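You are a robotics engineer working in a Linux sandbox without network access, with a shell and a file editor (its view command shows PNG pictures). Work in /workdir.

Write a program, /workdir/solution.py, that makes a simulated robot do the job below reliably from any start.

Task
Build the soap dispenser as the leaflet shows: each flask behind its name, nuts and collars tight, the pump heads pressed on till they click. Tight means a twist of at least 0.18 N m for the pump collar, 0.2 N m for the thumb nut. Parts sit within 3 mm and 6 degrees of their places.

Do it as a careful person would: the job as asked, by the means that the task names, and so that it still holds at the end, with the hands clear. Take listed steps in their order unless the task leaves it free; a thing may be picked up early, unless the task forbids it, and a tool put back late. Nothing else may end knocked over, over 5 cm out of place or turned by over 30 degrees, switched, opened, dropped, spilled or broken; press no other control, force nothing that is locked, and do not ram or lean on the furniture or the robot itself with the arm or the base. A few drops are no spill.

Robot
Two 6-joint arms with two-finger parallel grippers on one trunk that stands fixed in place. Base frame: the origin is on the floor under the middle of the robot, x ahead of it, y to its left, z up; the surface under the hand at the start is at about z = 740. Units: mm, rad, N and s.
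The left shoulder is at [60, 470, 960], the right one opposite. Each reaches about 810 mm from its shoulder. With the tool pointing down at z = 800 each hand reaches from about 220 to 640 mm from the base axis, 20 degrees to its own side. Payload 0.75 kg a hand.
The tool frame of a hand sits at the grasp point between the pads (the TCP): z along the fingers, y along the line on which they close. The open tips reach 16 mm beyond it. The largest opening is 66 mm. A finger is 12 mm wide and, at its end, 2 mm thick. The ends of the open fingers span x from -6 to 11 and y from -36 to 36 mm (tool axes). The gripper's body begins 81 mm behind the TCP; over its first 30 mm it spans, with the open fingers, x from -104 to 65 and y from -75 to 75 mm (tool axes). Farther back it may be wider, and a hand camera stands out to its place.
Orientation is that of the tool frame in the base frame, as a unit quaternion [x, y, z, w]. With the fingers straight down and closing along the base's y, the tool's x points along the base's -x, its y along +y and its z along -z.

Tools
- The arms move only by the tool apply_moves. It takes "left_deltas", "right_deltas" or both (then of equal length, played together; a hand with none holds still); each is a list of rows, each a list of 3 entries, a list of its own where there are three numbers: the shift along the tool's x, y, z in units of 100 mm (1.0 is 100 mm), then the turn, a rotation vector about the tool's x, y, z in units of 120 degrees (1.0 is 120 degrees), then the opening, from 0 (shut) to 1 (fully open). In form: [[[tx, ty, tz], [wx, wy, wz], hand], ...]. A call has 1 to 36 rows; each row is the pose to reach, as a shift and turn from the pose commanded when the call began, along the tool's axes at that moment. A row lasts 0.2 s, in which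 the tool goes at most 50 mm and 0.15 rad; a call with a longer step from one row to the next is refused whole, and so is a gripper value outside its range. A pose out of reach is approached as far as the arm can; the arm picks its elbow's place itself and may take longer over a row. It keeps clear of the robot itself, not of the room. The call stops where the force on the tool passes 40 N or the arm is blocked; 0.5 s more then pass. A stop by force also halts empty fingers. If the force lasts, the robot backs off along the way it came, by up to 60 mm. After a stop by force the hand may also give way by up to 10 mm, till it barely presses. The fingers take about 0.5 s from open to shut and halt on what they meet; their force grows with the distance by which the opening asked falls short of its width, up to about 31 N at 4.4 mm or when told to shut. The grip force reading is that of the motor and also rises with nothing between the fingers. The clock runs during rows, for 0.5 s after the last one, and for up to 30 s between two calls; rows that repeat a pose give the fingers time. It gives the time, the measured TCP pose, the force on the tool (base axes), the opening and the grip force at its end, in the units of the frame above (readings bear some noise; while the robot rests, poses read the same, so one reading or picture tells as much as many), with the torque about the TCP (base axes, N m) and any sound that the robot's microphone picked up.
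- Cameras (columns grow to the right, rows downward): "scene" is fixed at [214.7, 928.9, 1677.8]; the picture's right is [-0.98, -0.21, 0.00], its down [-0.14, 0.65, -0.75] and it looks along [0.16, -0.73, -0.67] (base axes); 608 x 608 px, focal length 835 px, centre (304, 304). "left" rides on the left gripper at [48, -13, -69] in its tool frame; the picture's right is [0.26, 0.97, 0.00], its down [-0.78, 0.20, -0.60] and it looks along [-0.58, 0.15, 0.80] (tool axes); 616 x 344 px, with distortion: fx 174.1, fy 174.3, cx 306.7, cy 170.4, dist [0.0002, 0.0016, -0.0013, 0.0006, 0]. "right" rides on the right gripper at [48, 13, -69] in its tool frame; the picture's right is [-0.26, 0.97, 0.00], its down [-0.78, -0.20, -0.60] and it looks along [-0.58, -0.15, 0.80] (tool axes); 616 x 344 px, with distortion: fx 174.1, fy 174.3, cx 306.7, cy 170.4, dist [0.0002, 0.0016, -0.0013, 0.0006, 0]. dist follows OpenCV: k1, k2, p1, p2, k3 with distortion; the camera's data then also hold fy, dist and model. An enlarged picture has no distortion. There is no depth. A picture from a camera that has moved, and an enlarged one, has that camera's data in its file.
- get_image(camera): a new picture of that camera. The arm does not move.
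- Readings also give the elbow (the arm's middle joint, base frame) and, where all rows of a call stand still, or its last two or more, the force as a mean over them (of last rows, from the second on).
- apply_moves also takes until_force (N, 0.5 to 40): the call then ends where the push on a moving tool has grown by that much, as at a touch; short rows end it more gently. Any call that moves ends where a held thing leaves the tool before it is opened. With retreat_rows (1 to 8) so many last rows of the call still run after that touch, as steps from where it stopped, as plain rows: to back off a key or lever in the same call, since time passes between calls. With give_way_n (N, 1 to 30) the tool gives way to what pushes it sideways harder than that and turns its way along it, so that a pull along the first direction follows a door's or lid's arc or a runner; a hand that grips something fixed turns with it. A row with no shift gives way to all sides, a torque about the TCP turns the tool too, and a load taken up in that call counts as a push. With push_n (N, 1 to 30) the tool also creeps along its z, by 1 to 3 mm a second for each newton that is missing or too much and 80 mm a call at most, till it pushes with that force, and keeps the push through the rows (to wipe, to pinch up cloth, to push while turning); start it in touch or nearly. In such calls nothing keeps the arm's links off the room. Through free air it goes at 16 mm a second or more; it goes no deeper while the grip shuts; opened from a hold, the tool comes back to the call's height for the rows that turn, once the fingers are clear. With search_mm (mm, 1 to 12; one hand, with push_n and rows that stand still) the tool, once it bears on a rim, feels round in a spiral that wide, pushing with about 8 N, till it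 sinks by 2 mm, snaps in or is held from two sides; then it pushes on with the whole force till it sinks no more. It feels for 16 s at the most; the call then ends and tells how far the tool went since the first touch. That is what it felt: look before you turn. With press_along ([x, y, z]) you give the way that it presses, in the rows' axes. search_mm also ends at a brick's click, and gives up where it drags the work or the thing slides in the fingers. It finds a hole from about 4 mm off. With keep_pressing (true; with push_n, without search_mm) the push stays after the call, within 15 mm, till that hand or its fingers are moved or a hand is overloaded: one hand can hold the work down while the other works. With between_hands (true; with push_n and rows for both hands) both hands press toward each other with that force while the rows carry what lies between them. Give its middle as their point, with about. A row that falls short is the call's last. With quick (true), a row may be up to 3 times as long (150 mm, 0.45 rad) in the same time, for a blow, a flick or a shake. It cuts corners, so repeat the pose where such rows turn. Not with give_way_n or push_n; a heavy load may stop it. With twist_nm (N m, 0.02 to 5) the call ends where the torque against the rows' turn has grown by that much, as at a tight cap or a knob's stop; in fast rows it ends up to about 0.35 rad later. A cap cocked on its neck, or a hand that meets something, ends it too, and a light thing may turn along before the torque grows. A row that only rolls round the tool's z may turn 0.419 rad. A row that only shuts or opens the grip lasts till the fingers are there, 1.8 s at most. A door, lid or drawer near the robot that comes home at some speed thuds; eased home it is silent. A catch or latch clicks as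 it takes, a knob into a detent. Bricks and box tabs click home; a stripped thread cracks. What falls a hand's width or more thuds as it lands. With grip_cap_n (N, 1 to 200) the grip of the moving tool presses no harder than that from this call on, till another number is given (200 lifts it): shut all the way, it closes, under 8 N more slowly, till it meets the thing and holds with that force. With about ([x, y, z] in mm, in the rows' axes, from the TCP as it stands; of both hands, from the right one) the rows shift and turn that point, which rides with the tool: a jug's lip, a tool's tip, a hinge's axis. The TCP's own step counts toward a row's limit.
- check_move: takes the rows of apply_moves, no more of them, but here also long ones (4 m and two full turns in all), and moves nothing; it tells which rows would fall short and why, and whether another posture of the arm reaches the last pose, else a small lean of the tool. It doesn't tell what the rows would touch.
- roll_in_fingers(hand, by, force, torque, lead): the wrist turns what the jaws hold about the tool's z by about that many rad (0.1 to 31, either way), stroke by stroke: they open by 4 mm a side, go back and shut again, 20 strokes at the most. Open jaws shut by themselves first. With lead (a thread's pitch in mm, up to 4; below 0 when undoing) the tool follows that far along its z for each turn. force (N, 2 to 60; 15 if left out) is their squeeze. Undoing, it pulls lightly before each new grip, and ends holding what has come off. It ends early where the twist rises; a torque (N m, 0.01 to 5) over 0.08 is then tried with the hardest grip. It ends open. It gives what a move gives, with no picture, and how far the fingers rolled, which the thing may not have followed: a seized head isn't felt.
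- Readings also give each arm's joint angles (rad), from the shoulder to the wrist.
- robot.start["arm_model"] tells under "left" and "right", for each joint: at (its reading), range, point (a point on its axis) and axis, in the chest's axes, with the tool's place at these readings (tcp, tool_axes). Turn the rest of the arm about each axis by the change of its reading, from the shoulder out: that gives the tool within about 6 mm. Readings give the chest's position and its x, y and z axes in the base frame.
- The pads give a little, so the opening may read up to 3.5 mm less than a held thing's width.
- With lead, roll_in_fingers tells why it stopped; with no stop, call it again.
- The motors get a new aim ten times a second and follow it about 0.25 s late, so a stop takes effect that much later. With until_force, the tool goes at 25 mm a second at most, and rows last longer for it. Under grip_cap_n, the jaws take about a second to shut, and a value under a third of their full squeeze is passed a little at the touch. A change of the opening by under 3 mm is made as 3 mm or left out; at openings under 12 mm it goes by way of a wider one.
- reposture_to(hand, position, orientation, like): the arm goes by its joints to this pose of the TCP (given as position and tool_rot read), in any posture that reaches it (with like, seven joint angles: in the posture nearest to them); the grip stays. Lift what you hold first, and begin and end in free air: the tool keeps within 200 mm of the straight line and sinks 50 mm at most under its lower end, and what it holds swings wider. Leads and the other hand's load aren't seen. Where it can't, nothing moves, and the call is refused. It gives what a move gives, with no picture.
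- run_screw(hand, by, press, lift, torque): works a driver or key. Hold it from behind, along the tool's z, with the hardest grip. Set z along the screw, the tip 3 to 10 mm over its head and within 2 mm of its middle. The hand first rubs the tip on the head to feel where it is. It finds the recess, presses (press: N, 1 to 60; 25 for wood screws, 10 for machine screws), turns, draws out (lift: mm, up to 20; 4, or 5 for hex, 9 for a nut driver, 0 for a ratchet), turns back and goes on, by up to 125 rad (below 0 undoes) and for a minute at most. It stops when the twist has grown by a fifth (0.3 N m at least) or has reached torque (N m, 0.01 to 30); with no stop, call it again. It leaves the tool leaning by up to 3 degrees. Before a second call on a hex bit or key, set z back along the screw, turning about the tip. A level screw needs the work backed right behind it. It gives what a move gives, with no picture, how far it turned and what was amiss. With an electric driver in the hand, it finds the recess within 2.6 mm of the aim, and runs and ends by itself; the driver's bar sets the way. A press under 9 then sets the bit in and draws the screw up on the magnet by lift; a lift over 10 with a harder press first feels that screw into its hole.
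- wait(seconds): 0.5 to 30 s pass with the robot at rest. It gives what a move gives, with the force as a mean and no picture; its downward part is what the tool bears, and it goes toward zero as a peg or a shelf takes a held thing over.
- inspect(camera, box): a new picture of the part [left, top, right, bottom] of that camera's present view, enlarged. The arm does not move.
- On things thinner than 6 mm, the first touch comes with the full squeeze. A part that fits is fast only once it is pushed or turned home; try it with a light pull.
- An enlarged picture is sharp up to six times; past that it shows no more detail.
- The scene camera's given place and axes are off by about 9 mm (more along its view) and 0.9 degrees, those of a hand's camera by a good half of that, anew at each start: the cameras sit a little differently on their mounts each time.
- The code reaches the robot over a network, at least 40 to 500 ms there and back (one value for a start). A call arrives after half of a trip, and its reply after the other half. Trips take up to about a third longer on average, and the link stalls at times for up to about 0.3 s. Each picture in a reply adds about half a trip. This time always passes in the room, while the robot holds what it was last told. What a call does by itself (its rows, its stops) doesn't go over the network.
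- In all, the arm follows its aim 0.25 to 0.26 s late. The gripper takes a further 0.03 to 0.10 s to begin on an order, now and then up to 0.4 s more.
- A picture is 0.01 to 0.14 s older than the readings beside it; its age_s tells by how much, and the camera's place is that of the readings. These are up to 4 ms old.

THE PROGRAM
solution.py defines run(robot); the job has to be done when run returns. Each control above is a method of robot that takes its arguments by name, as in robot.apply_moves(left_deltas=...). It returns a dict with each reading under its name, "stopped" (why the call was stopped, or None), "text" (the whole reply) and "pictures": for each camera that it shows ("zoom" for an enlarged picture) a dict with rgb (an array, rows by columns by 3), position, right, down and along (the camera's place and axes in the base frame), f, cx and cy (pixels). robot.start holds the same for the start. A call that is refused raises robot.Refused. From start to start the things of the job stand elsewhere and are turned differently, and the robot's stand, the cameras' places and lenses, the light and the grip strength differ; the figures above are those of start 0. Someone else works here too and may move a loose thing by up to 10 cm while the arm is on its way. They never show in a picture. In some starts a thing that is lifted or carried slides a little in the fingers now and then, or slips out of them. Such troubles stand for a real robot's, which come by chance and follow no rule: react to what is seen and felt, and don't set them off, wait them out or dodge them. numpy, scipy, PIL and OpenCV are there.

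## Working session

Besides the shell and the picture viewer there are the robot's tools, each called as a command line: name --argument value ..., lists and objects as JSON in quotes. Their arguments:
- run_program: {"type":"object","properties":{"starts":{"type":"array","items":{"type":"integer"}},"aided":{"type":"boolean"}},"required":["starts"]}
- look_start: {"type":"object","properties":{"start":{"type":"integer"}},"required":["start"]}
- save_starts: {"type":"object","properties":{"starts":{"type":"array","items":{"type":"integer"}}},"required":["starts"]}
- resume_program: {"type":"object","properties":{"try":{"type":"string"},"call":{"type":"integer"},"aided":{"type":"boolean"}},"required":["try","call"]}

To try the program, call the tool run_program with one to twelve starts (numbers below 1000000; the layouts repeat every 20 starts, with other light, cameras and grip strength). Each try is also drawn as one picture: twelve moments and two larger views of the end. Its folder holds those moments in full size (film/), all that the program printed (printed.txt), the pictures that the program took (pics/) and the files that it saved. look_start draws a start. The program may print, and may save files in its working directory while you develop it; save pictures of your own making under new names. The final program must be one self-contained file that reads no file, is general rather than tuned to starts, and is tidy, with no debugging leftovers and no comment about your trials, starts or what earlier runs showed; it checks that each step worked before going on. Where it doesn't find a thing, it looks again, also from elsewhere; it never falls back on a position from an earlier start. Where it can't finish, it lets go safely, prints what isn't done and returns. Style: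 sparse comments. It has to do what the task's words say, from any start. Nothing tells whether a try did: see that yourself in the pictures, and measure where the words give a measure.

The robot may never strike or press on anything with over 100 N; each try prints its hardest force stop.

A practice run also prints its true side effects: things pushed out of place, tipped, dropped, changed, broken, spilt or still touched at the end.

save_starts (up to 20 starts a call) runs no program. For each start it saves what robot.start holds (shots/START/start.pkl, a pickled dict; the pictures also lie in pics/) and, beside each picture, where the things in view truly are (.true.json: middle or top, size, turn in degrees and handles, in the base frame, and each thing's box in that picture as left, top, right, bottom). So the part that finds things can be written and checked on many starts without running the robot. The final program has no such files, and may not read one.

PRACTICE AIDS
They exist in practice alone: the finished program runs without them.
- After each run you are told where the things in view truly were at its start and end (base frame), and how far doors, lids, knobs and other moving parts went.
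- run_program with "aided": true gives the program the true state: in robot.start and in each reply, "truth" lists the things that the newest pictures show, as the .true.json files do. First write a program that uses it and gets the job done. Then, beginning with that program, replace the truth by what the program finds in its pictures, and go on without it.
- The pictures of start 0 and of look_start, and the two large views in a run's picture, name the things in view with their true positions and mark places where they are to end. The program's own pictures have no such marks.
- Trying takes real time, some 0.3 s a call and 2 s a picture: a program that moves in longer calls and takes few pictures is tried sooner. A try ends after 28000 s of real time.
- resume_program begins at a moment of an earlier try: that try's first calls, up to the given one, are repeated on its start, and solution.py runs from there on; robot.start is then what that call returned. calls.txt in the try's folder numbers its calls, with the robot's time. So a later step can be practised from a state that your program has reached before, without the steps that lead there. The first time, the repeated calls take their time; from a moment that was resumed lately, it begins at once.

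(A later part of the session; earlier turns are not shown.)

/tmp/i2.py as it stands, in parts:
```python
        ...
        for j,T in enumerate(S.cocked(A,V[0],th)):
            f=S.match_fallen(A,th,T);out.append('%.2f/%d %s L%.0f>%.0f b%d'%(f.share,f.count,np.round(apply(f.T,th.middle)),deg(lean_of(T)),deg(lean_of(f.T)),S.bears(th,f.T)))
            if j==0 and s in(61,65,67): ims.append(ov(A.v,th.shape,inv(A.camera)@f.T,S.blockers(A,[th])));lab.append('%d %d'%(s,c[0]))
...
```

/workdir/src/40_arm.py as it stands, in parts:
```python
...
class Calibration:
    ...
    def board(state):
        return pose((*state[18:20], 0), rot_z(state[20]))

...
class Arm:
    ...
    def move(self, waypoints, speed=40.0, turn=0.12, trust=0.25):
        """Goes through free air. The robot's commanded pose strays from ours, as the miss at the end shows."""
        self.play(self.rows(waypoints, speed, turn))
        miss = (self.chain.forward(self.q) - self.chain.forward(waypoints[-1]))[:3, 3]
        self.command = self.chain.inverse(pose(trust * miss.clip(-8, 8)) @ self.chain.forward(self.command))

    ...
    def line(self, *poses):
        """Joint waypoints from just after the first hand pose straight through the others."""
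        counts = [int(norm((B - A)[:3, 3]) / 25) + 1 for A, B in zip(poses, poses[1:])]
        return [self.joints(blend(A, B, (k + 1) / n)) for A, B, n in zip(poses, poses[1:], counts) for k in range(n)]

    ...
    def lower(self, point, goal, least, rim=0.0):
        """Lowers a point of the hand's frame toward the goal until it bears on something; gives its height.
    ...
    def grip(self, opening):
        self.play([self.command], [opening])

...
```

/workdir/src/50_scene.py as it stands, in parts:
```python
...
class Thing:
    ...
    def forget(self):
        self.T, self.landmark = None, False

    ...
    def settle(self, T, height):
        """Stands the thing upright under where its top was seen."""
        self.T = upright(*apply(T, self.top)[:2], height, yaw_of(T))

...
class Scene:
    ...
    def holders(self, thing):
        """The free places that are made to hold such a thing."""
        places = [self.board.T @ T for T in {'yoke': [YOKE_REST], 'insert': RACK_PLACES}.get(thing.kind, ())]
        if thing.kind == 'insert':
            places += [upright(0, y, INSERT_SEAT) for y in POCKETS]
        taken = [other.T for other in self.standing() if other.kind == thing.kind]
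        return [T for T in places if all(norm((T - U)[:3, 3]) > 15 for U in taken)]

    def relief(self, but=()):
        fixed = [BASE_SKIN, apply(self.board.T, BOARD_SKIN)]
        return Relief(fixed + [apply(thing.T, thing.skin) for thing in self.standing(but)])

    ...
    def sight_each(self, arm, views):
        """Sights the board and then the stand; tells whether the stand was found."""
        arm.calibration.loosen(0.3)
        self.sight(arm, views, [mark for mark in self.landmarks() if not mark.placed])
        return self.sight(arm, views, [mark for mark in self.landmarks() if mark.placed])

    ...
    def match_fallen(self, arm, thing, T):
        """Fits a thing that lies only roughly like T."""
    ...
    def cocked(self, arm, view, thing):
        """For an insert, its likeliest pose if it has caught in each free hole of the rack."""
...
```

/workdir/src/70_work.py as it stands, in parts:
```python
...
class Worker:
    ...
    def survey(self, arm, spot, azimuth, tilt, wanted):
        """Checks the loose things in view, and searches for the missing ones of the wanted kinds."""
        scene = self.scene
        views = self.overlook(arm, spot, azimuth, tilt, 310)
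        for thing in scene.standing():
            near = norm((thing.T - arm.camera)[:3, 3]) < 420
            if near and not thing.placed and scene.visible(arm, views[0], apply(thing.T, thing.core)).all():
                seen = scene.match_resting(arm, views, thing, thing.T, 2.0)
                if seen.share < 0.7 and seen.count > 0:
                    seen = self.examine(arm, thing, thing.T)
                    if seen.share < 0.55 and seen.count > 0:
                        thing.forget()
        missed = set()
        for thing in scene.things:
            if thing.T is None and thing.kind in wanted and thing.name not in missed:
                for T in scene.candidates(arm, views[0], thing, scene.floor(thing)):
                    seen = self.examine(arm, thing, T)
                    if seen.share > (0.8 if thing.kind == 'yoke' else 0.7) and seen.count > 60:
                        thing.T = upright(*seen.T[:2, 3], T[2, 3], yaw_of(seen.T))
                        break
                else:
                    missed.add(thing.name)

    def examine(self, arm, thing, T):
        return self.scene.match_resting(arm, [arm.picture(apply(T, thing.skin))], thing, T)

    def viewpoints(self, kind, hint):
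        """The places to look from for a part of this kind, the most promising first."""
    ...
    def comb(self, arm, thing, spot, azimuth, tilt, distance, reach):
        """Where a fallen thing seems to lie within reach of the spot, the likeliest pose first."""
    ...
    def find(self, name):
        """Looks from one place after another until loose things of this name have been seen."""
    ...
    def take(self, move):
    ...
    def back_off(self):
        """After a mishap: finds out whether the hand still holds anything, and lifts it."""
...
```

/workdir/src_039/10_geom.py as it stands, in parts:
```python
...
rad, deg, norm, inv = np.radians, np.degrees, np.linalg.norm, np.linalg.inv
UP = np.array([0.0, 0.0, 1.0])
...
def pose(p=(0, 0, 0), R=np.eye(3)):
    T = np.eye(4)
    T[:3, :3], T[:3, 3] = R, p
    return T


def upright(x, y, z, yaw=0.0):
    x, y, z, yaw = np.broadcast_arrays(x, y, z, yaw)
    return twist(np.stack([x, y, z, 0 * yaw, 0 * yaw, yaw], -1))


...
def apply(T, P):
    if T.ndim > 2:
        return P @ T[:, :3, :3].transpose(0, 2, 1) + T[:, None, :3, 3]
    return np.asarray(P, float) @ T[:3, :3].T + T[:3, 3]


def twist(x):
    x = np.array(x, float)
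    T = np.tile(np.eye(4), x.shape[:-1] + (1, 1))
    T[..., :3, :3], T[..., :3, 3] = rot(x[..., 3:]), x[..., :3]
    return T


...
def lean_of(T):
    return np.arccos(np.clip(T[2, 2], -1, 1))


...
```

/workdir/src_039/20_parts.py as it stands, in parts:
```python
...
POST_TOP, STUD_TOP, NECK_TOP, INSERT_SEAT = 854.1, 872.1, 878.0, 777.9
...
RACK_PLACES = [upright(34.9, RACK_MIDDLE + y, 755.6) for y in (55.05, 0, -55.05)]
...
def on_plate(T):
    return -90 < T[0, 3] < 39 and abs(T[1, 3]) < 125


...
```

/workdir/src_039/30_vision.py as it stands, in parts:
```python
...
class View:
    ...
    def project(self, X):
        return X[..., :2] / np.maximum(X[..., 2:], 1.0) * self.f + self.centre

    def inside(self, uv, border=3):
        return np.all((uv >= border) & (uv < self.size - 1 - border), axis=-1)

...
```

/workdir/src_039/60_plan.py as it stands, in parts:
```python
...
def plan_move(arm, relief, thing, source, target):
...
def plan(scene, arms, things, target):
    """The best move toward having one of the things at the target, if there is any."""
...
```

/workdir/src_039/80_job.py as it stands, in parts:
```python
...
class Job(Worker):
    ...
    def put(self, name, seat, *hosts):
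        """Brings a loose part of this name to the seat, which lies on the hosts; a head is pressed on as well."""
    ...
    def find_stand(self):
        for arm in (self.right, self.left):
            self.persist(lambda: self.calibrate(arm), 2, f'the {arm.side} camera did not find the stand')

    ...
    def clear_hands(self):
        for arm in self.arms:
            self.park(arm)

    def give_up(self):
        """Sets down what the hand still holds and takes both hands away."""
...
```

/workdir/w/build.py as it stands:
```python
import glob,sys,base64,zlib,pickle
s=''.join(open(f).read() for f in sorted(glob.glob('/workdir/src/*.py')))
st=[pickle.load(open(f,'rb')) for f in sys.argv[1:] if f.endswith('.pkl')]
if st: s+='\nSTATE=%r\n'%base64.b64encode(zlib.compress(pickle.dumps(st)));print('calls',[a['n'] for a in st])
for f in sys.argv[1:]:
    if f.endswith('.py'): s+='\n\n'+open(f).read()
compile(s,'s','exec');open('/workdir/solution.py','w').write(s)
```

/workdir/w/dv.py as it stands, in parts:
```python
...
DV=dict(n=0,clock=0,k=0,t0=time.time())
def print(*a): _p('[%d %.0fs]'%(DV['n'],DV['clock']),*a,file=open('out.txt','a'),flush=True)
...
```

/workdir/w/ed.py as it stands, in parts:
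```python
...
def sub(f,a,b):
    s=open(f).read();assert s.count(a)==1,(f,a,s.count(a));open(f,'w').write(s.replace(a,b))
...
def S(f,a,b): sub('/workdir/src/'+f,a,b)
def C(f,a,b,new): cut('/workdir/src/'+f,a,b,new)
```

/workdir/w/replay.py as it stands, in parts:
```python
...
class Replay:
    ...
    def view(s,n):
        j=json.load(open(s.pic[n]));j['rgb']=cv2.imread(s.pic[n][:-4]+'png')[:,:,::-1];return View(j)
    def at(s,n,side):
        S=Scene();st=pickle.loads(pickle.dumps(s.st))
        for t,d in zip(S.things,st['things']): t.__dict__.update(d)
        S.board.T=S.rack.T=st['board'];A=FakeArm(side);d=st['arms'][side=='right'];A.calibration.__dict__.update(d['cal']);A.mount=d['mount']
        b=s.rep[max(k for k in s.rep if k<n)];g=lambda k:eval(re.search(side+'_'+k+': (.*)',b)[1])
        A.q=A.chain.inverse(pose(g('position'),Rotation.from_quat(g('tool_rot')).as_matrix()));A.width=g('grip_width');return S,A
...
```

```bash
cd /workdir && diff -rq src src_039; cat > w/xd.py <<'E'
# practise picking up an insert that hangs cocked in the rack
RNG=np.random.default_rng(int(time.time()*1e6)%2**31);DV['cap']=900
def main(W):
    W.find_stand()
    for k in RNG.permutation(3)[:2]:
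        th=W.scene.things[5+k];hole=th.T.copy();A=W.right
        try:
            m=plan_move(A,W.scene.relief([th]),th,hole,hole);keep=m.grasps.clear;m.grasps.clear=45
            W.take(m);m.grasps.clear=keep
            a=RNG.uniform(-1.2,1.2);v=rad(19)*np.array([-np.sin(a),np.cos(a),0])
            T=hole@pose(99.6*UP)@twist(np.r_[0,0,8,v])@pose(-70*UP)
            A.move(A.line(A.hand,T@inv(A.load)),6,0.05);A.lower(apply(A.load,70*UP),apply(hole,101*UP),0.5);A.grip(40)
            print('DROPPED TEXT insert',k,'lean toward %.0f'%deg(a));A.move(A.line(A.hand,pose((-25,0,35))@A.hand),10)
            W.back_off();W.put('insert',hole)
        except Trouble as t: print('STEP FAILED',t);W.give_up()
    W.clear_hands()
E
python3 w/build.py && (python3 w/mock.py 6 | tail -3) && python3 w/build.py w/dv.py w/xd.py
```

```text
Files src/40_arm.py and src_039/40_arm.py differ
Files src/50_scene.py and src_039/50_scene.py differ
Files src/70_work.py and src_039/70_work.py differ
The soap dispenser is built.
sim 1068 s, cpu 20 s
```

run_program --starts '[61,65,67,72]'

```text
start 61: the program ran to its end; ended at 595 s after 427 calls; force stops 0; side effects: none; picture: runs/041_start61/film.png
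truly, at the start (base frame, mm): shampoo flask middle [497.0, 306.0, 809.0], turned -96.0 degrees; pump insert middle [584.0, -85.0, 821.0], turned -91.0 degrees; body wash flask middle [588.0, 355.0, 809.0], turned -90.0 degrees; pump insert middle [583.0, -140.0, 821.0], turned -91.0 degrees; lotion flask middle [499.0, 396.0, 809.0], turned -84.0 degrees; pump insert middle [582.0, -195.0, 821.0], turned -91.0 degrees; locking yoke middle [348.0, 109.0, 766.0], turned -91.0 degrees; drip tray middle [365.0, 331.0, 761.0], turned 44.0 degrees; pump collar middle [499.0, -74.0, 760.0], turned -91.0 degrees; pump head middle [419.0, -72.0, 763.0], turned -91.0 degrees; pump collar middle [498.0, -137.0, 760.0], turned -91.0 degrees; pump head middle [417.0, -135.0, 763.0], turned -91.0 degrees; pump collar middle [497.0, -200.0, 760.0], turned -91.0 degrees; pump head middle [416.0, -198.0, 763.0], turned -91.0 degrees; thumb nut middle [324.0, -86.0, 758.0], turned -178.0 degrees; thumb nut middle [342.0, -160.0, 758.0], turned -91.0 degrees
truly, at the end (base frame, mm): shampoo flask middle [497.0, 306.0, 809.0], turned -96.0 degrees; pump insert middle [496.0, 89.0, 774.0], turned 156.0 degrees; body wash flask middle [588.0, 355.0, 809.0], turned -90.0 degrees; pump insert middle [584.0, -141.0, 821.0], turned -81.0 degrees; lotion flask middle [499.0, 396.0, 809.0], turned -84.0 degrees; pump insert middle [582.0, -195.0, 821.0], turned -91.0 degrees; locking yoke middle [348.0, 109.0, 766.0], turned -91.0 degrees; drip tray middle [365.0, 331.0, 761.0], turned 44.0 degrees; pump collar middle [499.0, -74.0, 760.0], turned -91.0 degrees; pump head middle [419.0, -72.0, 763.0], turned -91.0 degrees; pump collar middle [498.0, -137.0, 760.0], turned -91.0 degrees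; pump head middle [417.0, -135.0, 763.0], turned -91.0 degrees; pump collar middle [497.0, -200.0, 760.0], turned -91.0 degrees; pump head middle [416.0, -198.0, 763.0], turned -91.0 degrees; thumb nut middle [324.0, -86.0, 758.0], turned -178.0 degrees; thumb nut middle [343.0, -160.0, 758.0], turned -91.0 degrees

start 65: the program ran to its end; ended at 667 s after 455 calls; force stops 0; side effects: none; picture: runs/041_start65/film.png
truly, at the start (base frame, mm): shampoo flask middle [526.0, 183.0, 809.0], turned -100.0 degrees; pump insert middle [590.0, -213.0, 821.0], turned -95.0 degrees; body wash flask middle [620.0, 226.0, 809.0], turned -94.0 degrees; pump insert middle [586.0, -268.0, 821.0], turned -95.0 degrees; lotion flask middle [549.0, 283.0, 809.0], turned -118.0 degrees; pump insert middle [581.0, -323.0, 821.0], turned -95.0 degrees; locking yoke middle [366.0, -5.0, 766.0], turned -95.0 degrees; drip tray middle [425.0, 231.0, 761.0], turned -95.0 degrees; pump collar middle [506.0, -196.0, 760.0], turned -95.0 degrees; pump head middle [425.0, -190.0, 763.0], turned -95.0 degrees; pump collar middle [501.0, -259.0, 760.0], turned -95.0 degrees; pump head middle [421.0, -253.0, 763.0], turned -95.0 degrees; pump collar middle [496.0, -322.0, 760.0], turned -95.0 degrees; pump head middle [416.0, -316.0, 763.0], turned -95.0 degrees; thumb nut middle [369.0, -194.0, 758.0], turned 92.0 degrees; thumb nut middle [356.0, -271.0, 758.0], turned -99.0 degrees
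truly, at the end (base frame, mm): shampoo flask middle [526.0, 183.0, 809.0], turned -100.0 degrees; pump insert middle [590.0, -213.0, 821.0], turned -95.0 degrees; body wash flask middle [620.0, 226.0, 809.0], turned -94.0 degrees; pump insert middle [586.0, -268.0, 821.0], turned -83.0 degrees; lotion flask middle [549.0, 283.0, 809.0], turned -118.0 degrees; pump insert middle [582.0, -322.0, 821.0], turned -83.0 degrees; locking yoke middle [366.0, -5.0, 766.0], turned -95.0 degrees; drip tray middle [425.0, 231.0, 761.0], turned -95.0 degrees; pump collar middle [506.0, -196.0, 760.0], turned -95.0 degrees; pump head middle [426.0, -190.0, 763.0], turned -95.0 degrees; pump collar middle [501.0, -259.0, 760.0], turned -95.0 degrees; pump head middle [421.0, -253.0, 763.0], turned -95.0 degrees; pump collar middle [496.0, -322.0, 760.0], turned -95.0 degrees; pump head middle [416.0, -316.0, 763.0], turned -95.0 degrees; thumb nut middle [369.0, -194.0, 758.0], turned 92.0 degrees; thumb nut middle [356.0, -271.0, 758.0], turned -99.0 degrees

start 67: the program ran to its end; ended at 295 s after 266 calls; force stops 0; side effects: none; picture: runs/041_start67/film.png
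truly, at the start (base frame, mm): shampoo flask middle [484.0, 226.0, 809.0], turned 19.0 degrees; pump insert middle [607.0, -146.0, 821.0], turned -88.0 degrees; body wash flask middle [591.0, 294.0, 809.0], turned -87.0 degrees; pump insert middle [609.0, -201.0, 821.0], turned -88.0 degrees; lotion flask middle [500.0, 331.0, 809.0], turned -81.0 degrees; pump insert middle [610.0, -256.0, 821.0], turned -88.0 degrees; locking yoke middle [362.0, 38.0, 766.0], turned -88.0 degrees; drip tray middle [340.0, 270.0, 761.0], turned -112.0 degrees; pump collar middle [522.0, -138.0, 760.0], turned -88.0 degrees; pump head middle [427.0, -144.0, 763.0], turned -161.0 degrees; pump collar middle [524.0, -201.0, 760.0], turned -88.0 degrees; pump head middle [443.0, -203.0, 763.0], turned -88.0 degrees; pump collar middle [512.0, -273.0, 760.0], turned 142.0 degrees; pump head middle [445.0, -266.0, 763.0], turned -88.0 degrees; thumb nut middle [353.0, -172.0, 758.0], turned -81.0 degrees; thumb nut middle [370.0, -232.0, 758.0], turned -88.0 degrees
truly, at the end (base frame, mm): shampoo flask middle [484.0, 226.0, 809.0], turned 19.0 degrees; pump insert middle [608.0, -145.0, 821.0], turned -84.0 degrees; body wash flask middle [591.0, 294.0, 809.0], turned -87.0 degrees; pump insert middle [608.0, -202.0, 821.0], turned -60.0 degrees; lotion flask middle [500.0, 331.0, 809.0], turned -81.0 degrees; pump insert middle [610.0, -256.0, 821.0], turned -88.0 degrees; locking yoke middle [362.0, 38.0, 766.0], turned -88.0 degrees; drip tray middle [340.0, 270.0, 761.0], turned -112.0 degrees; pump collar middle [522.0, -138.0, 760.0], turned -88.0 degrees; pump head middle [427.0, -144.0, 763.0], turned -161.0 degrees; pump collar middle [524.0, -201.0, 760.0], turned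 -88.0 degrees; pump head middle [443.0, -203.0, 763.0], turned -88.0 degrees; pump collar middle [512.0, -273.0, 760.0], turned 142.0 degrees; pump head middle [445.0, -266.0, 763.0], turned -88.0 degrees; thumb nut middle [353.0, -172.0, 758.0], turned -81.0 degrees; thumb nut middle [370.0, -232.0, 758.0], turned -88.0 degrees

start 72: the program ran to its end; ended at 483 s after 333 calls; force stops 0; side effects: none; picture: runs/041_start72/film.png
truly, at the start (base frame, mm): shampoo flask middle [450.0, 159.0, 809.0], turned -99.0 degrees; pump insert middle [517.0, -236.0, 821.0], turned -94.0 degrees; body wash flask middle [544.0, 203.0, 809.0], turned -93.0 degrees; pump insert middle [513.0, -291.0, 821.0], turned -94.0 degrees; lotion flask middle [474.0, 262.0, 809.0], turned 102.0 degrees; pump insert middle [509.0, -346.0, 821.0], turned -94.0 degrees; locking yoke middle [291.0, -30.0, 766.0], turned -94.0 degrees; drip tray middle [348.0, 207.0, 761.0], turned -94.0 degrees; pump collar middle [433.0, -220.0, 760.0], turned -94.0 degrees; pump head middle [352.0, -215.0, 763.0], turned -94.0 degrees; pump collar middle [428.0, -283.0, 760.0], turned -94.0 degrees; pump head middle [348.0, -277.0, 763.0], turned -94.0 degrees; pump collar middle [424.0, -346.0, 760.0], turned -94.0 degrees; pump head middle [343.0, -340.0, 763.0], turned -94.0 degrees; thumb nut middle [277.0, -229.0, 758.0], turned -94.0 degrees; thumb nut middle [272.0, -299.0, 758.0], turned -94.0 degrees
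truly, at the end (base frame, mm): shampoo flask middle [450.0, 159.0, 809.0], turned -99.0 degrees; pump insert middle [517.0, -237.0, 821.0], turned -156.0 degrees; body wash flask middle [544.0, 203.0, 809.0], turned -93.0 degrees; pump insert middle [512.0, -292.0, 821.0], turned -96.0 degrees; lotion flask middle [474.0, 262.0, 809.0], turned 102.0 degrees; pump insert middle [509.0, -346.0, 821.0], turned -94.0 degrees; locking yoke middle [291.0, -30.0, 766.0], turned -94.0 degrees; drip tray middle [348.0, 207.0, 761.0], turned -94.0 degrees; pump collar middle [433.0, -220.0, 760.0], turned -94.0 degrees; pump head middle [352.0, -215.0, 763.0], turned -94.0 degrees; pump collar middle [428.0, -283.0, 760.0], turned -94.0 degrees; pump head middle [348.0, -277.0, 763.0], turned -94.0 degrees; pump collar middle [424.0, -346.0, 760.0], turned -94.0 degrees; pump head middle [343.0, -340.0, 763.0], turned -94.0 degrees; thumb nut middle [277.0, -229.0, 758.0], turned -94.0 degrees
```

```bash
cd /workdir; for s in 61 65 67 72; do echo == $s; grep -E "TEXT|reach_for .*cost|STEP|Trying|comb .* L|sits|feel insert F|take ->" runs/041_start$s/out.txt | cut -c1-135 | head -30; done
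```

```text
== 61
[28 38s] reach_for insert right cost 0.2 direct True tilt 37 az 20 at 34.9 -190.3 755.6
[43 60s] take -> None width 12.5
[52 72s] DROPPED TEXT insert 0 lean toward 10
[53 73s]    TEXT right hand out of reach, approached as far as the arm can: row 1 (row 1: the arm is stretched; short by 22.0 mm and 0.
[53 73s] STEP FAILED the right arm was stopped: out of reach
[57 81s] reach_for insert right cost 0.1 direct True tilt 30 az 20 at 34.8 -245.4 755.6
[70 98s] take -> None width 12.5
[81 111s] DROPPED TEXT insert 1 lean toward 3
[99 119s] comb insert right -20.0 -245.0 790.0 200 0.96/159 35.4 -245.0 834.5 L0 | 0.99/145 35.6 -189.5 833.7 L0
[111 144s] comb insert right 35.4 -245.0 834.5 22 0.94/90 36.8 -186.9 829.8 L1 | 0.88/84 37.0 -243.7 831.9 L1
[123 155s] comb insert right 35.6 -189.5 833.7 22 0.91/234 33.2 -190.9 837.4 L1 | 0.92/190 35.1 -245.1 834.7 L1 | 0.96/88 37.3 -187.7 8
[123 155s] reach_for insert right cost 0.1 direct True tilt 37 az 36 at 32.2 -191.8 758.8
[137 181s] take -> None width 12.5
[147 190s]   feel insert False |3.5 4.7 119.5 f10|2.2 3.8 119.6 f10|0.3 2.3 119.4 f10|-0.2 1.8 119.1 f16 rot 3.3 -2.6 0.8
[154 197s]   feel insert False |4.3 4.7 119.2 f12 rot 2.4 -1.7 0.6
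[161 204s]   feel insert False |2.4 1.5 130.5 f18 rot -1.0 1.4 0.3
[169 211s]   feel insert False |2.8 -0.8 130.6 f10|5.3 1.1 130.2 f15 rot 0.2 0.2 0.1
[176 217s]   feel insert False |3.4 1.0 130.7 f17 rot 1.1 0.1 0.8
[183 224s]   feel insert False |4.2 1.3 131.4 f16 rot 0.2 0.7 0.3
[183 224s] put_back TEXT
[219 264s] sits -> False insert lost
[233 268s] comb insert right -20.0 -245.0 790.0 200 0.96/158 35.8 -244.6 834.9 L0
[245 292s] comb insert right 35.8 -244.6 834.9 22 0.90/158 35.1 -244.2 836.5 L2
[256 303s] comb insert right -60.0 -280.0 770.0 200 0.97/134 37.6 -242.7 833.5 L0
[269 327s] comb insert right 37.6 -242.7 833.5 22 0.93/164 36.1 -244.4 835.0 L1
[280 340s] comb insert right -130.0 -240.0 760.0 200 0.99/160 34.5 -244.3 835.5 L1
[328 429s] comb insert left -20.0 245.0 790.0 200 0.95/212 34.5 -241.7 836.2 L0
[342 458s] comb insert left 34.5 -241.7 836.2 22 0.99/154 34.7 -243.4 836.0 L1
[379 525s] reach_for insert right cost 0.1 direct True tilt 30 az 20 at 36.2 -244.6 755.6
[392 555s] take -> None width 12.5
== 65
[28 35s] reach_for insert right cost 0.1 direct True tilt 30 az 10 at 34.9 -300.4 755.6
[42 54s] take -> None width 12.7
[49 64s] DROPPED TEXT insert 2 lean toward -41
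[63 71s] comb insert right -20.0 -245.0 790.0 200 0.99/143 36.6 -300.0 833.6 L0
[72 90s] comb insert right 36.6 -300.0 833.6 22 0.89/128 36.3 -298.7 833.7 L0
[83 97s] comb insert right -60.0 -280.0 770.0 200 0.96/97 40.1 -297.2 830.0 L1
[93 120s] comb insert right 40.1 -297.2 830.0 22 0.96/176 36.1 -298.7 834.6 L0
[102 128s] comb insert right -130.0 -240.0 760.0 200 0.99/161 33.9 -298.7 835.5 L1
[111 149s] comb insert right 33.9 -298.7 835.5 22 0.89/158 35.4 -299.0 836.2 L1
[123 158s] comb insert right -150.0 -30.0 760.0 200 0.99/93 37.3 -300.3 833.8 L0
[132 183s] comb insert right 37.3 -300.3 833.8 22 0.89/88 37.8 -298.5 831.8 L0
[160 239s] comb insert left -130.0 240.0 760.0 200 0.66/157 -90.9 42.5 762.8 L85
[196 293s] reach_for insert right cost 0.1 direct True tilt 30 az 10 at 35.9 -299.9 755.6
[209 315s] take -> None width 12.6
[243 353s] sits -> True insert 0.9 0.7 0.0 0.0 0.0 -0.0
[243 353s] reach_for insert right cost 0.1 direct True tilt 30 az 20 at 34.8 -245.3 755.6
[256 367s] take -> None width 12.6
[263 376s] DROPPED TEXT insert 1 lean toward -49
[277 383s] comb insert right -20.0 -245.0 790.0 200 0.98/203 33.0 -244.9 836.8 L1 | 0.98/162 34.7 -244.7 834.9 L1
[286 401s] comb insert right 33.0 -244.9 836.8 22 0.88/82 37.0 -243.4 830.8 L0
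[295 408s] comb insert right 34.7 -244.7 834.9 22 0.91/91 37.0 -243.5 831.8 L1
[315 439s] comb insert right -130.0 -240.0 760.0 200 0.99/154 34.7 -245.2 835.2 L0
[356 522s] comb insert left -20.0 245.0 790.0 200 0.89/118 37.2 -251.2 832.0 L2 | 0.96/75 21.5 -263.5 858.0 L50
[368 546s] comb insert left 37.2 -251.2 832.0 22 0.97/155 32.3 -242.6 836.5 L1
[380 556s] comb insert left 21.5 -263.5 858.0 22 0.99/160 33.6 -244.2 835.8 L1
[408 614s] reach_for insert right cost 0.1 direct True tilt 30 az 20 at 35.4 -245.0 755.6
[421 634s] take -> None width 12.6
[454 663s] sits -> True insert -0.1 -0.1 0.0 0.0 0.0 0.0
== 67
[28 32s] reach_for insert right cost 0.0 direct True tilt 30 az 20 at 34.9 -245.3 755.6
[42 50s] take -> None width 12.5
[51 61s] DROPPED TEXT insert 1 lean toward 10
[66 69s] comb insert right -20.0 -245.0 790.0 200 0.90/198 28.5 -245.6 841.5 L3 | 0.97/100 39.6 -244.9 829.5 L1
[75 86s] comb insert right 28.5 -245.6 841.5 22 0.89/81 38.8 -242.2 828.7 L0
[84 92s] comb insert right 39.6 -244.9 829.5 22 0.82/75 36.9 -243.3 828.3 L2
[94 99s] comb insert right -60.0 -280.0 770.0 200 0.90/143 30.2 -248.0 842.4 L5
[105 119s] comb insert right 30.2 -248.0 842.4 22 0.94/235 31.8 -245.2 839.3 L1 | 0.94/130 35.7 -245.2 833.2 L0
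[105 119s] reach_for insert right cost 0.0 direct True tilt 30 az 22 at 30.5 -245.2 760.7
[118 138s] take -> None width 12.5
[153 167s] sits -> True insert -0.2 0.3 0.0 0.0 0.0 0.0
[153 167s] reach_for insert right cost 0.1 direct True tilt 37 az 20 at 35.2 -189.2 755.6
[165 178s] take -> None width 12.5
[174 188s] DROPPED TEXT insert 0 lean toward -59
[189 196s] comb insert right -20.0 -245.0 790.0 200 0.98/164 34.7 -190.6 835.4 L1
[198 216s] comb insert right 34.7 -190.6 835.4 22 0.95/169 35.0 -190.6 835.1 L1
[208 222s] comb insert right -60.0 -280.0 770.0 200 0.95/143 36.4 -189.1 834.3 L0
[220 244s] comb insert right 36.4 -189.1 834.3 22 0.90/213 32.0 -190.3 840.0 L2 | 0.95/172 34.5 -190.3 836.1 L1
[220 244s] reach_for insert right cost 0.0 direct True tilt 37 az 29 at 30.4 -190.5 761.3
[233 264s] take -> None width 12.5
[265 290s] sits -> True insert 0.5 -0.2 0.0 0.0 0.0 -0.0
== 72
[28 38s] reach_for insert right cost 0.3 direct True tilt 30 az 10 at 34.9 -190.3 755.6
[42 59s] take -> None width 12.4
[49 68s] DROPPED TEXT insert 0 lean toward 54
[64 76s] comb insert right -20.0 -245.0 790.0 200 0.96/157 35.4 -190.5 835.5 L1 | 0.72/106 31.4 -156.9 860.3 L35
[73 97s] comb insert right 35.4 -190.5 835.5 22 0.97/141 36.3 -189.8 833.3 L0
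[83 105s] comb insert right 31.4 -156.9 860.3 22 0.89/209 35.1 -190.5 835.9 L1
[83 105s] reach_for insert right cost 0.3 direct True tilt 30 az 57 at 34.7 -191.0 757.2
[97 129s] take -> None width 12.4
[129 161s] sits -> True insert 0.7 -0.1 0.0 0.0 0.0 0.0
[129 161s] reach_for insert right cost 0.4 direct True tilt 30 az -80 at 34.6 -245.4 755.6
[142 179s] take -> None width 12.4
[148 186s] DROPPED TEXT insert 1 lean toward -52
[163 196s] comb insert right -20.0 -245.0 790.0 200 0.90/195 31.1 -244.9 841.0 L4 | 0.95/137 36.3 -244.4 834.4 L0
[172 220s] comb insert right 31.1 -244.9 841.0 22 0.92/162 35.2 -244.3 836.5 L1
[181 228s] comb insert right 36.3 -244.4 834.4 22 0.94/167 35.1 -243.8 836.4 L1
[192 237s] comb insert right -60.0 -280.0 770.0 200 0.79/77 39.8 -241.0 830.7 L1
[203 262s] comb insert right 39.8 -241.0 830.7 22 0.93/168 36.1 -243.9 834.4 L0
[212 273s] comb insert right -130.0 -240.0 760.0 200 0.99/148 35.8 -243.5 834.6 L1
[221 295s] comb insert right 35.8 -243.5 834.6 22 0.94/105 37.2 -242.3 832.6 L1
[285 415s] reach_for insert right cost 0.4 direct True tilt 30 az -70 at 36.7 -244.4 755.6
[299 445s] take -> None width 12.4
[332 478s] sits -> True insert 0.2 -0.4 0.0 0.0 0.0 0.0
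```

```bash
cd /workdir && python3 w/build.py && cat /tmp/f1.py | head -30; sed -i "s/out.append('%.2f\/%d %s L%.0f>%.0f b%d'%(f.share,f.count,np.round(apply(f.T,th.middle)),deg(lean_of(T)),deg(lean_of(f.T)),S.bears(th,f.T)))/out.append('%.2f\/%d %s L%.0f b%d e%.3f %.2f'%(f.share,f.count,np.round(apply(f.T,th.middle)),deg(lean_of(f.T)),S.bears(th,f.T),*np.linalg.eigvalsh(f.cov[:3,:3])[1:]))/" /tmp/i2.py; python3 /tmp/i2.py | cut -c1-150 | head -12; grep -E "match insert .* @ 0.0 -60.0 777.9" runs/0[34]*/out.txt | awk '{print $5}' | sort -r | head -12 | tr '\n' ' '
```

```text
exec(open('/workdir/w/replay.py').read())
def test(d,name,ck,minshare=0.77,maxn=4):
    R=Replay(d,ck);k=0
    if '034' in d:
        fs=sorted(glob.glob(d+'/pics/*_zoom.json'),key=lambda f:int(os.path.basename(f).split('_')[0]));ns=[int(l.split()[0]) for l in open(d+'/calls.txt') if 'inspect' in l]
        ns=ns[-len(fs):];R.pic=dict(zip([n+1096*(ns[0]<1000) for n in ns],fs))
    for n,side,spot,reach,rest in R.combs(name):
        if reach!=22 or not rest.strip() or float(rest.split('/')[0])<minshare: continue
        S,A=R.at(n,side);th=[t for t in S.things if t.name==name][-1];th.T=None;out=[]
        end=min([m for m in R.rep if m>n]+[n+30]);spots=S.ground(th,spot,22);view=R.view(n-1);A.lens=view
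        zooms=[R.view(m) for m in range(n+1,end) if m in R.pic]
        def picture(P,margin):
            X=apply(inv(A.camera),P).mean(0);return min(zooms,key=lambda v:norm(v.project(X)-v.size/2))
        A.picture=picture
        fits=[S.match_fallen(A,th,T) for lie in th.lies for T in S.candidates(A,view,th,spots,lie,0.3)];tones=S.tones(A,view)
        for s in sorted(fits,key=lambda s:-s.merit)[:2]:
            print(d[-12:],name,n,'%.2f/%d'%(s.share,s.count),'L%.0f'%deg(lean_of(s.T)),np.sqrt(np.linalg.eigvalsh(s.cov[:3,:3])).round(2),'like %.2f'%th.likeness(tones,view,(inv(A.camera)@s.T)[None])[0],flush=True)
        k+=1
        if k>=maxn: break
np.set_printoptions(precision=2)
61 757 [ -20. -245.  790.] 0.93/158 [  37. -303.  859.] L19 b1 e0.163 2.79
61 768 [ -60. -280.  770.] 0.89/106 [  35. -302.  860.] L19 b1 e0.383 5.69
61 777 [-130. -240.  760.] 0.95/161 [  38. -304.  859.] L19 b1 e0.178 3.88
61 785 [-150.  -30.  760.] 0.95/157 [  36. -303.  860.] L19 b1 e0.088 7.25
65 666 [ -20. -245.  790.] 0.90/147 [  33. -299.  861.] L19 b1 e0.087 4.93
65 675 [ -60. -280.  770.] 0.84/142 [  30. -302.  867.] L12 b0 e0.686 6.50
65 685 [ -1.9 -62.3 861.2] 0.92/177 [  35. -299.  859.] L18 b1 e0.072 4.89
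65 692 [-130. -240.  760.] 0.50/70 [  14. -297.  866.] L34 b0 e0.372 6.96
67 822 [ -20. -245.  790.] 0.25/45 [  36. -190.  853.] L11 b0 e1.021 7.90 | 0.88/146 [  36. -247.  859.] L23 b1 e0.178 2.83
67 831 [ -60. -280.  770.] 0.49/83 [  44. -172.  857.] L31 b0 e0.028 6.91 | 0.88/161 [  34. -248.  862.] L23 b1 e0.098 2.55
67 841 [-130. -240.  760.] 0.31/41 [  29. -199.  857.] L55 b1 e0.496 6.61 | 0.94/161 [  35. -247.  859.] L23 b1 e0.151 3.36
67 850 [-150.  -30.  760.] 
1.00/9 1.00/6 0.98/205 0.97/160 0.97/147 0.94/170 0.92/134 0.91/172 0.91/135 0.91/132 0.90/161 0.89/180 
```

```bash
cd /workdir && bash w/seg.sh 040_start74 955 965 120 | grep match; cat > /tmp/ed3.py <<'E'
exec(open('/workdir/w/ed.py').read())
C('50_scene.py','    def bears(self','        points = apply(T, thing.skin)\n        gaps','''    def holder_of(self, thing, T):
        """The free holder in which the thing would rest at T, if there is one."""
        play = 32 if thing.kind == 'insert' and 0.2 < lean_of(T) < 0.5 and not on_plate(T) else 10
        return next((H for H in self.holders(thing) if norm(apply(T - H, thing.middle)) < play), None)

    def bears(self, thing, T):
        """Whether the thing would rest in a holder or on something at T, neither afloat nor sunk in."""
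        if self.holder_of(thing, T) is not None:
            return True
''')
C('70_work.py','    def recover(self','    def find(self','''    def confirm(self, arm, thing, T, azimuth):
        """Takes a closer look at what seems to be the thing at T; tells whether it is."""
        holder = self.scene.holder_of(thing, T)
        if holder is not None and lean_of(T) < 0.1:
            seen = self.examine(arm, thing, holder)
            if seen.share > 0.85 and seen.count > 60:
                thing.settle(seen.T, holder[2, 3])
                return True
        fits = self.comb(arm, thing, apply(T, thing.middle), azimuth, 20, 160 + thing.size, 22)
        # Out in the open, a fit that could slide along one straight edge proves nothing.
        fits = [seen for seen in fits
                if self.scene.holder_of(thing, seen.T) is not None or np.linalg.eigvalsh(seen.cov[:3, :3])[1] < 0.05]
        if not fits or fits[0].share < 0.77 or fits[0].count < (130 if fits[0].share > 0.88 else 170):
            return False
        thing.T = fits[0].T
        if lean_of(thing.T) * thing.size < 3:
            thing.settle(thing.T, thing.T[2, 3])
        return True

    def recover(self, thing):
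        """Searches for a thing that may lie anyhow."""
        hint, thing.lost_at = thing.lost_at, None
        return any(self.confirm(arm, thing, rough.T, 55 - azimuth)
                   for arm, spot, azimuth, tilt in self.viewpoints(thing.kind, hint)
                   for rough in self.comb(arm, thing, spot, azimuth, tilt, 310, 200)[:2])

''')
E
python3 /tmp/ed3.py && python3 w/build.py; python3 - <<'E'
import sys
exec(open('/workdir/w/replay.py').read())
for s,n,k in((61,777,2),(65,666,2),(67,841,1)):
    R=Replay('/workdir/runs/040_start%d'%s);S,A=R.at(n,'right');V=[R.view(n-1),R.view(n)];th=S.things[5+k];th.forget();S.sight_each(A,V);m=n+1
    while m in R.pic: V.append(R.view(m));m+=1
    A.picture=lambda P,m:max(V,key=lambda v:v.f*v.inside(v.project(apply(inv(A.camera),P))).mean()**6)
    f=S.match_fallen(A,th,S.cocked(A,V[0],th)[0]);th.T=f.T;B=R.at(n,'left')[1]
    mv=plan(S,[B,A],[th],upright(0,0,INSERT_SEAT));H=th.T@mv.grasp
    print(s,np.round(f.T[:3,2],2),np.round(apply(f.T,70*UP)-apply(S.board.T@RACK_PLACES[k],99.6*UP),1),'cost %.1f'%mv.cost,mv.arm.side,mv.direct,np.round(H[:3,2],2),np.round(H[:3,1],2))
E
```

```text
[955 1124s]   match insert 0.93/190 -0.2 0.5 0.3 -0.0 -0.0 0.0 @ -0.9 0.5 777.9
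[959 1127s]   match insert 0.25/54 1.6 2.4 0.4 -0.0 0.0 -0.0 @ 34.4 -190.3 755.6
[960 1127s]   match insert 0.20/39 1.4 0.5 0.4 -0.0 0.0 0.0 @ 34.2 -245.3 755.6
[961 1127s]   match insert 0.13/25 1.5 -0.2 0.4 0.0 0.0 0.0 @ 34.0 -300.4 755.6
[962 1127s]   match insert 0.73/80 -2.7 -3.8 -0.8 0.0 -0.0 -0.0 @ 0.0 -60.0 777.9
[965 1131s]   match insert 0.52/119 0.7 2.1 0.9 -0.0 -0.0 -0.0 @ -2.7 -63.8 777.9
61 [ 0.03 -0.32  0.95] [ 4.1 -0.9 -4.4] cost 2.9 right True [ 0.65 -0.36 -0.67] [0.64 0.73 0.23]
65 [ 0.32 -0.01  0.95] [-4.1  1.1 -2.6] cost 0.2 right True [ 0.42  0.12 -0.9 ] [-0.15  0.99  0.06]
67 [-0.03 -0.38  0.92] [ 0.8  2.  -4. ] cost 1.3 right True [ 0.6  -0.27 -0.76] [0.68 0.67 0.3 ]
```

```bash
cd /workdir && python3 - <<'E'
exec(open('/workdir/w/ed.py').read())
S('70_work.py',"(0.8 if thing.kind == 'yoke' else 0.7)","(0.8 if thing.kind in ('yoke', 'insert') else 0.7)")
sub('/workdir/w/xd.py',"apply(hole,101*UP),0.5)","apply(hole,95*UP),0.5)")
sub('/workdir/w/xd.py',"rad(19)","rad(25)")
E
python3 w/build.py w/dv.py w/xd.py
```

```text
(no output)
```

run_program --starts '[65,72,74]'

```text
start 65: the program ran to its end; ended at 536 s after 425 calls; force stops 0; side effects: none; picture: runs/042_start65/film.png
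truly, at the start (base frame, mm): shampoo flask middle [526.0, 183.0, 809.0], turned -100.0 degrees; pump insert middle [590.0, -213.0, 821.0], turned -95.0 degrees; body wash flask middle [620.0, 226.0, 809.0], turned -94.0 degrees; pump insert middle [586.0, -268.0, 821.0], turned -95.0 degrees; lotion flask middle [549.0, 283.0, 809.0], turned -118.0 degrees; pump insert middle [581.0, -323.0, 821.0], turned -95.0 degrees; locking yoke middle [366.0, -5.0, 766.0], turned -95.0 degrees; drip tray middle [425.0, 231.0, 761.0], turned -95.0 degrees; pump collar middle [506.0, -196.0, 760.0], turned -95.0 degrees; pump head middle [425.0, -190.0, 763.0], turned -95.0 degrees; pump collar middle [501.0, -259.0, 760.0], turned -95.0 degrees; pump head middle [421.0, -253.0, 763.0], turned -95.0 degrees; pump collar middle [496.0, -322.0, 760.0], turned -95.0 degrees; pump head middle [416.0, -316.0, 763.0], turned -95.0 degrees; thumb nut middle [369.0, -194.0, 758.0], turned 92.0 degrees; thumb nut middle [356.0, -271.0, 758.0], turned -99.0 degrees
truly, at the end (base frame, mm): shampoo flask middle [526.0, 183.0, 809.0], turned -100.0 degrees; pump insert middle [594.0, 94.0, 786.0], turned -14.0 degrees; body wash flask middle [620.0, 226.0, 809.0], turned -94.0 degrees; pump insert middle [586.0, -268.0, 821.0], turned -83.0 degrees; lotion flask middle [549.0, 283.0, 809.0], turned -118.0 degrees; pump insert middle [581.0, -323.0, 821.0], turned 21.0 degrees; locking yoke middle [366.0, -5.0, 766.0], turned -95.0 degrees; drip tray middle [425.0, 231.0, 761.0], turned -95.0 degrees; pump collar middle [506.0, -196.0, 760.0], turned -95.0 degrees; pump head middle [426.0, -190.0, 763.0], turned -95.0 degrees; pump collar middle [501.0, -259.0, 760.0], turned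 -95.0 degrees; pump head middle [421.0, -253.0, 763.0], turned -95.0 degrees; pump collar middle [496.0, -322.0, 760.0], turned -95.0 degrees; pump head middle [416.0, -316.0, 763.0], turned -95.0 degrees; thumb nut middle [369.0, -195.0, 758.0], turned 92.0 degrees; thumb nut middle [356.0, -271.0, 758.0], turned -99.0 degrees

start 72: the program ran to its end; ended at 900 s after 709 calls; force stops 0; side effects: dispenser pump is still touched; picture: runs/042_start72/film.png
truly, at the start (base frame, mm): shampoo flask middle [450.0, 159.0, 809.0], turned -99.0 degrees; pump insert middle [517.0, -236.0, 821.0], turned -94.0 degrees; body wash flask middle [544.0, 203.0, 809.0], turned -93.0 degrees; pump insert middle [513.0, -291.0, 821.0], turned -94.0 degrees; lotion flask middle [474.0, 262.0, 809.0], turned 102.0 degrees; pump insert middle [509.0, -346.0, 821.0], turned -94.0 degrees; locking yoke middle [291.0, -30.0, 766.0], turned -94.0 degrees; drip tray middle [348.0, 207.0, 761.0], turned -94.0 degrees; pump collar middle [433.0, -220.0, 760.0], turned -94.0 degrees; pump head middle [352.0, -215.0, 763.0], turned -94.0 degrees; pump collar middle [428.0, -283.0, 760.0], turned -94.0 degrees; pump head middle [348.0, -277.0, 763.0], turned -94.0 degrees; pump collar middle [424.0, -346.0, 760.0], turned -94.0 degrees; pump head middle [343.0, -340.0, 763.0], turned -94.0 degrees; thumb nut middle [277.0, -229.0, 758.0], turned -94.0 degrees; thumb nut middle [272.0, -299.0, 758.0], turned -94.0 degrees
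truly, at the end (base frame, mm): shampoo flask middle [451.0, 159.0, 809.0], turned -99.0 degrees; pump insert middle [517.0, -237.0, 843.0], turned -99.0 degrees; body wash flask middle [544.0, 203.0, 809.0], turned -93.0 degrees; pump insert middle [515.0, -291.0, 821.0], turned -105.0 degrees; lotion flask middle [474.0, 262.0, 809.0], turned 102.0 degrees; pump insert middle [510.0, -346.0, 821.0], turned -94.0 degrees; locking yoke middle [292.0, -30.0, 766.0], turned -94.0 degrees; drip tray middle [349.0, 207.0, 761.0], turned -94.0 degrees; pump collar middle [434.0, -220.0, 760.0], turned -94.0 degrees; pump head middle [353.0, -215.0, 763.0], turned -94.0 degrees; pump collar middle [429.0, -283.0, 760.0], turned -94.0 degrees; pump head middle [349.0, -277.0, 763.0], turned -94.0 degrees; pump collar middle [425.0, -346.0, 760.0], turned -94.0 degrees; pump head middle [344.0, -340.0, 763.0], turned -94.0 degrees; dispenser stand middle [471.0, -42.0, 812.0], turned -94.0 degrees; dispenser board middle [417.0, -39.0, 798.0], turned -94.0 degrees

start 74: the program ran to its end; ended at 447 s after 423 calls; force stops 0; side effects: none; picture: runs/042_start74/film.png
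truly, at the start (base frame, mm): shampoo flask middle [435.0, 222.0, 809.0], turned -88.0 degrees; pump insert middle [574.0, -154.0, 821.0], turned -83.0 degrees; body wash flask middle [505.0, 271.0, 809.0], turned -39.0 degrees; pump insert middle [580.0, -209.0, 821.0], turned -83.0 degrees; lotion flask middle [425.0, 312.0, 809.0], turned -76.0 degrees; pump insert middle [586.0, -264.0, 821.0], turned -83.0 degrees; locking yoke middle [314.0, 7.0, 766.0], turned -83.0 degrees; drip tray middle [326.0, 250.0, 761.0], turned -83.0 degrees; pump collar middle [488.0, -154.0, 760.0], turned -83.0 degrees; pump head middle [408.0, -163.0, 763.0], turned -83.0 degrees; pump collar middle [495.0, -217.0, 760.0], turned -83.0 degrees; pump head middle [433.0, -208.0, 763.0], turned 78.0 degrees; pump collar middle [502.0, -279.0, 760.0], turned -83.0 degrees; pump head middle [422.0, -289.0, 763.0], turned -83.0 degrees; thumb nut middle [336.0, -192.0, 758.0], turned -83.0 degrees; thumb nut middle [344.0, -261.0, 758.0], turned -83.0 degrees
truly, at the end (base frame, mm): shampoo flask middle [435.0, 222.0, 809.0], turned -88.0 degrees; pump insert middle [574.0, -154.0, 821.0], turned -74.0 degrees; body wash flask middle [505.0, 272.0, 809.0], turned -39.0 degrees; pump insert middle [580.0, -210.0, 821.0], turned -53.0 degrees; lotion flask middle [425.0, 312.0, 809.0], turned -76.0 degrees; pump insert middle [451.0, -23.0, 772.0], turned 167.0 degrees; locking yoke middle [314.0, 7.0, 766.0], turned -83.0 degrees; drip tray middle [326.0, 250.0, 761.0], turned -83.0 degrees; pump collar middle [488.0, -154.0, 760.0], turned -83.0 degrees; pump head middle [408.0, -163.0, 763.0], turned -83.0 degrees; pump collar middle [495.0, -217.0, 760.0], turned -83.0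 degrees; pump head middle [433.0, -208.0, 763.0], turned 78.0 degrees; pump collar middle [502.0, -279.0, 760.0], turned -83.0 degrees; pump head middle [422.0, -289.0, 763.0], turned -83.0 degrees; thumb nut middle [336.0, -192.0, 758.0], turned -83.0 degrees; thumb nut middle [344.0, -261.0, 758.0], turned -83.0 degrees
```

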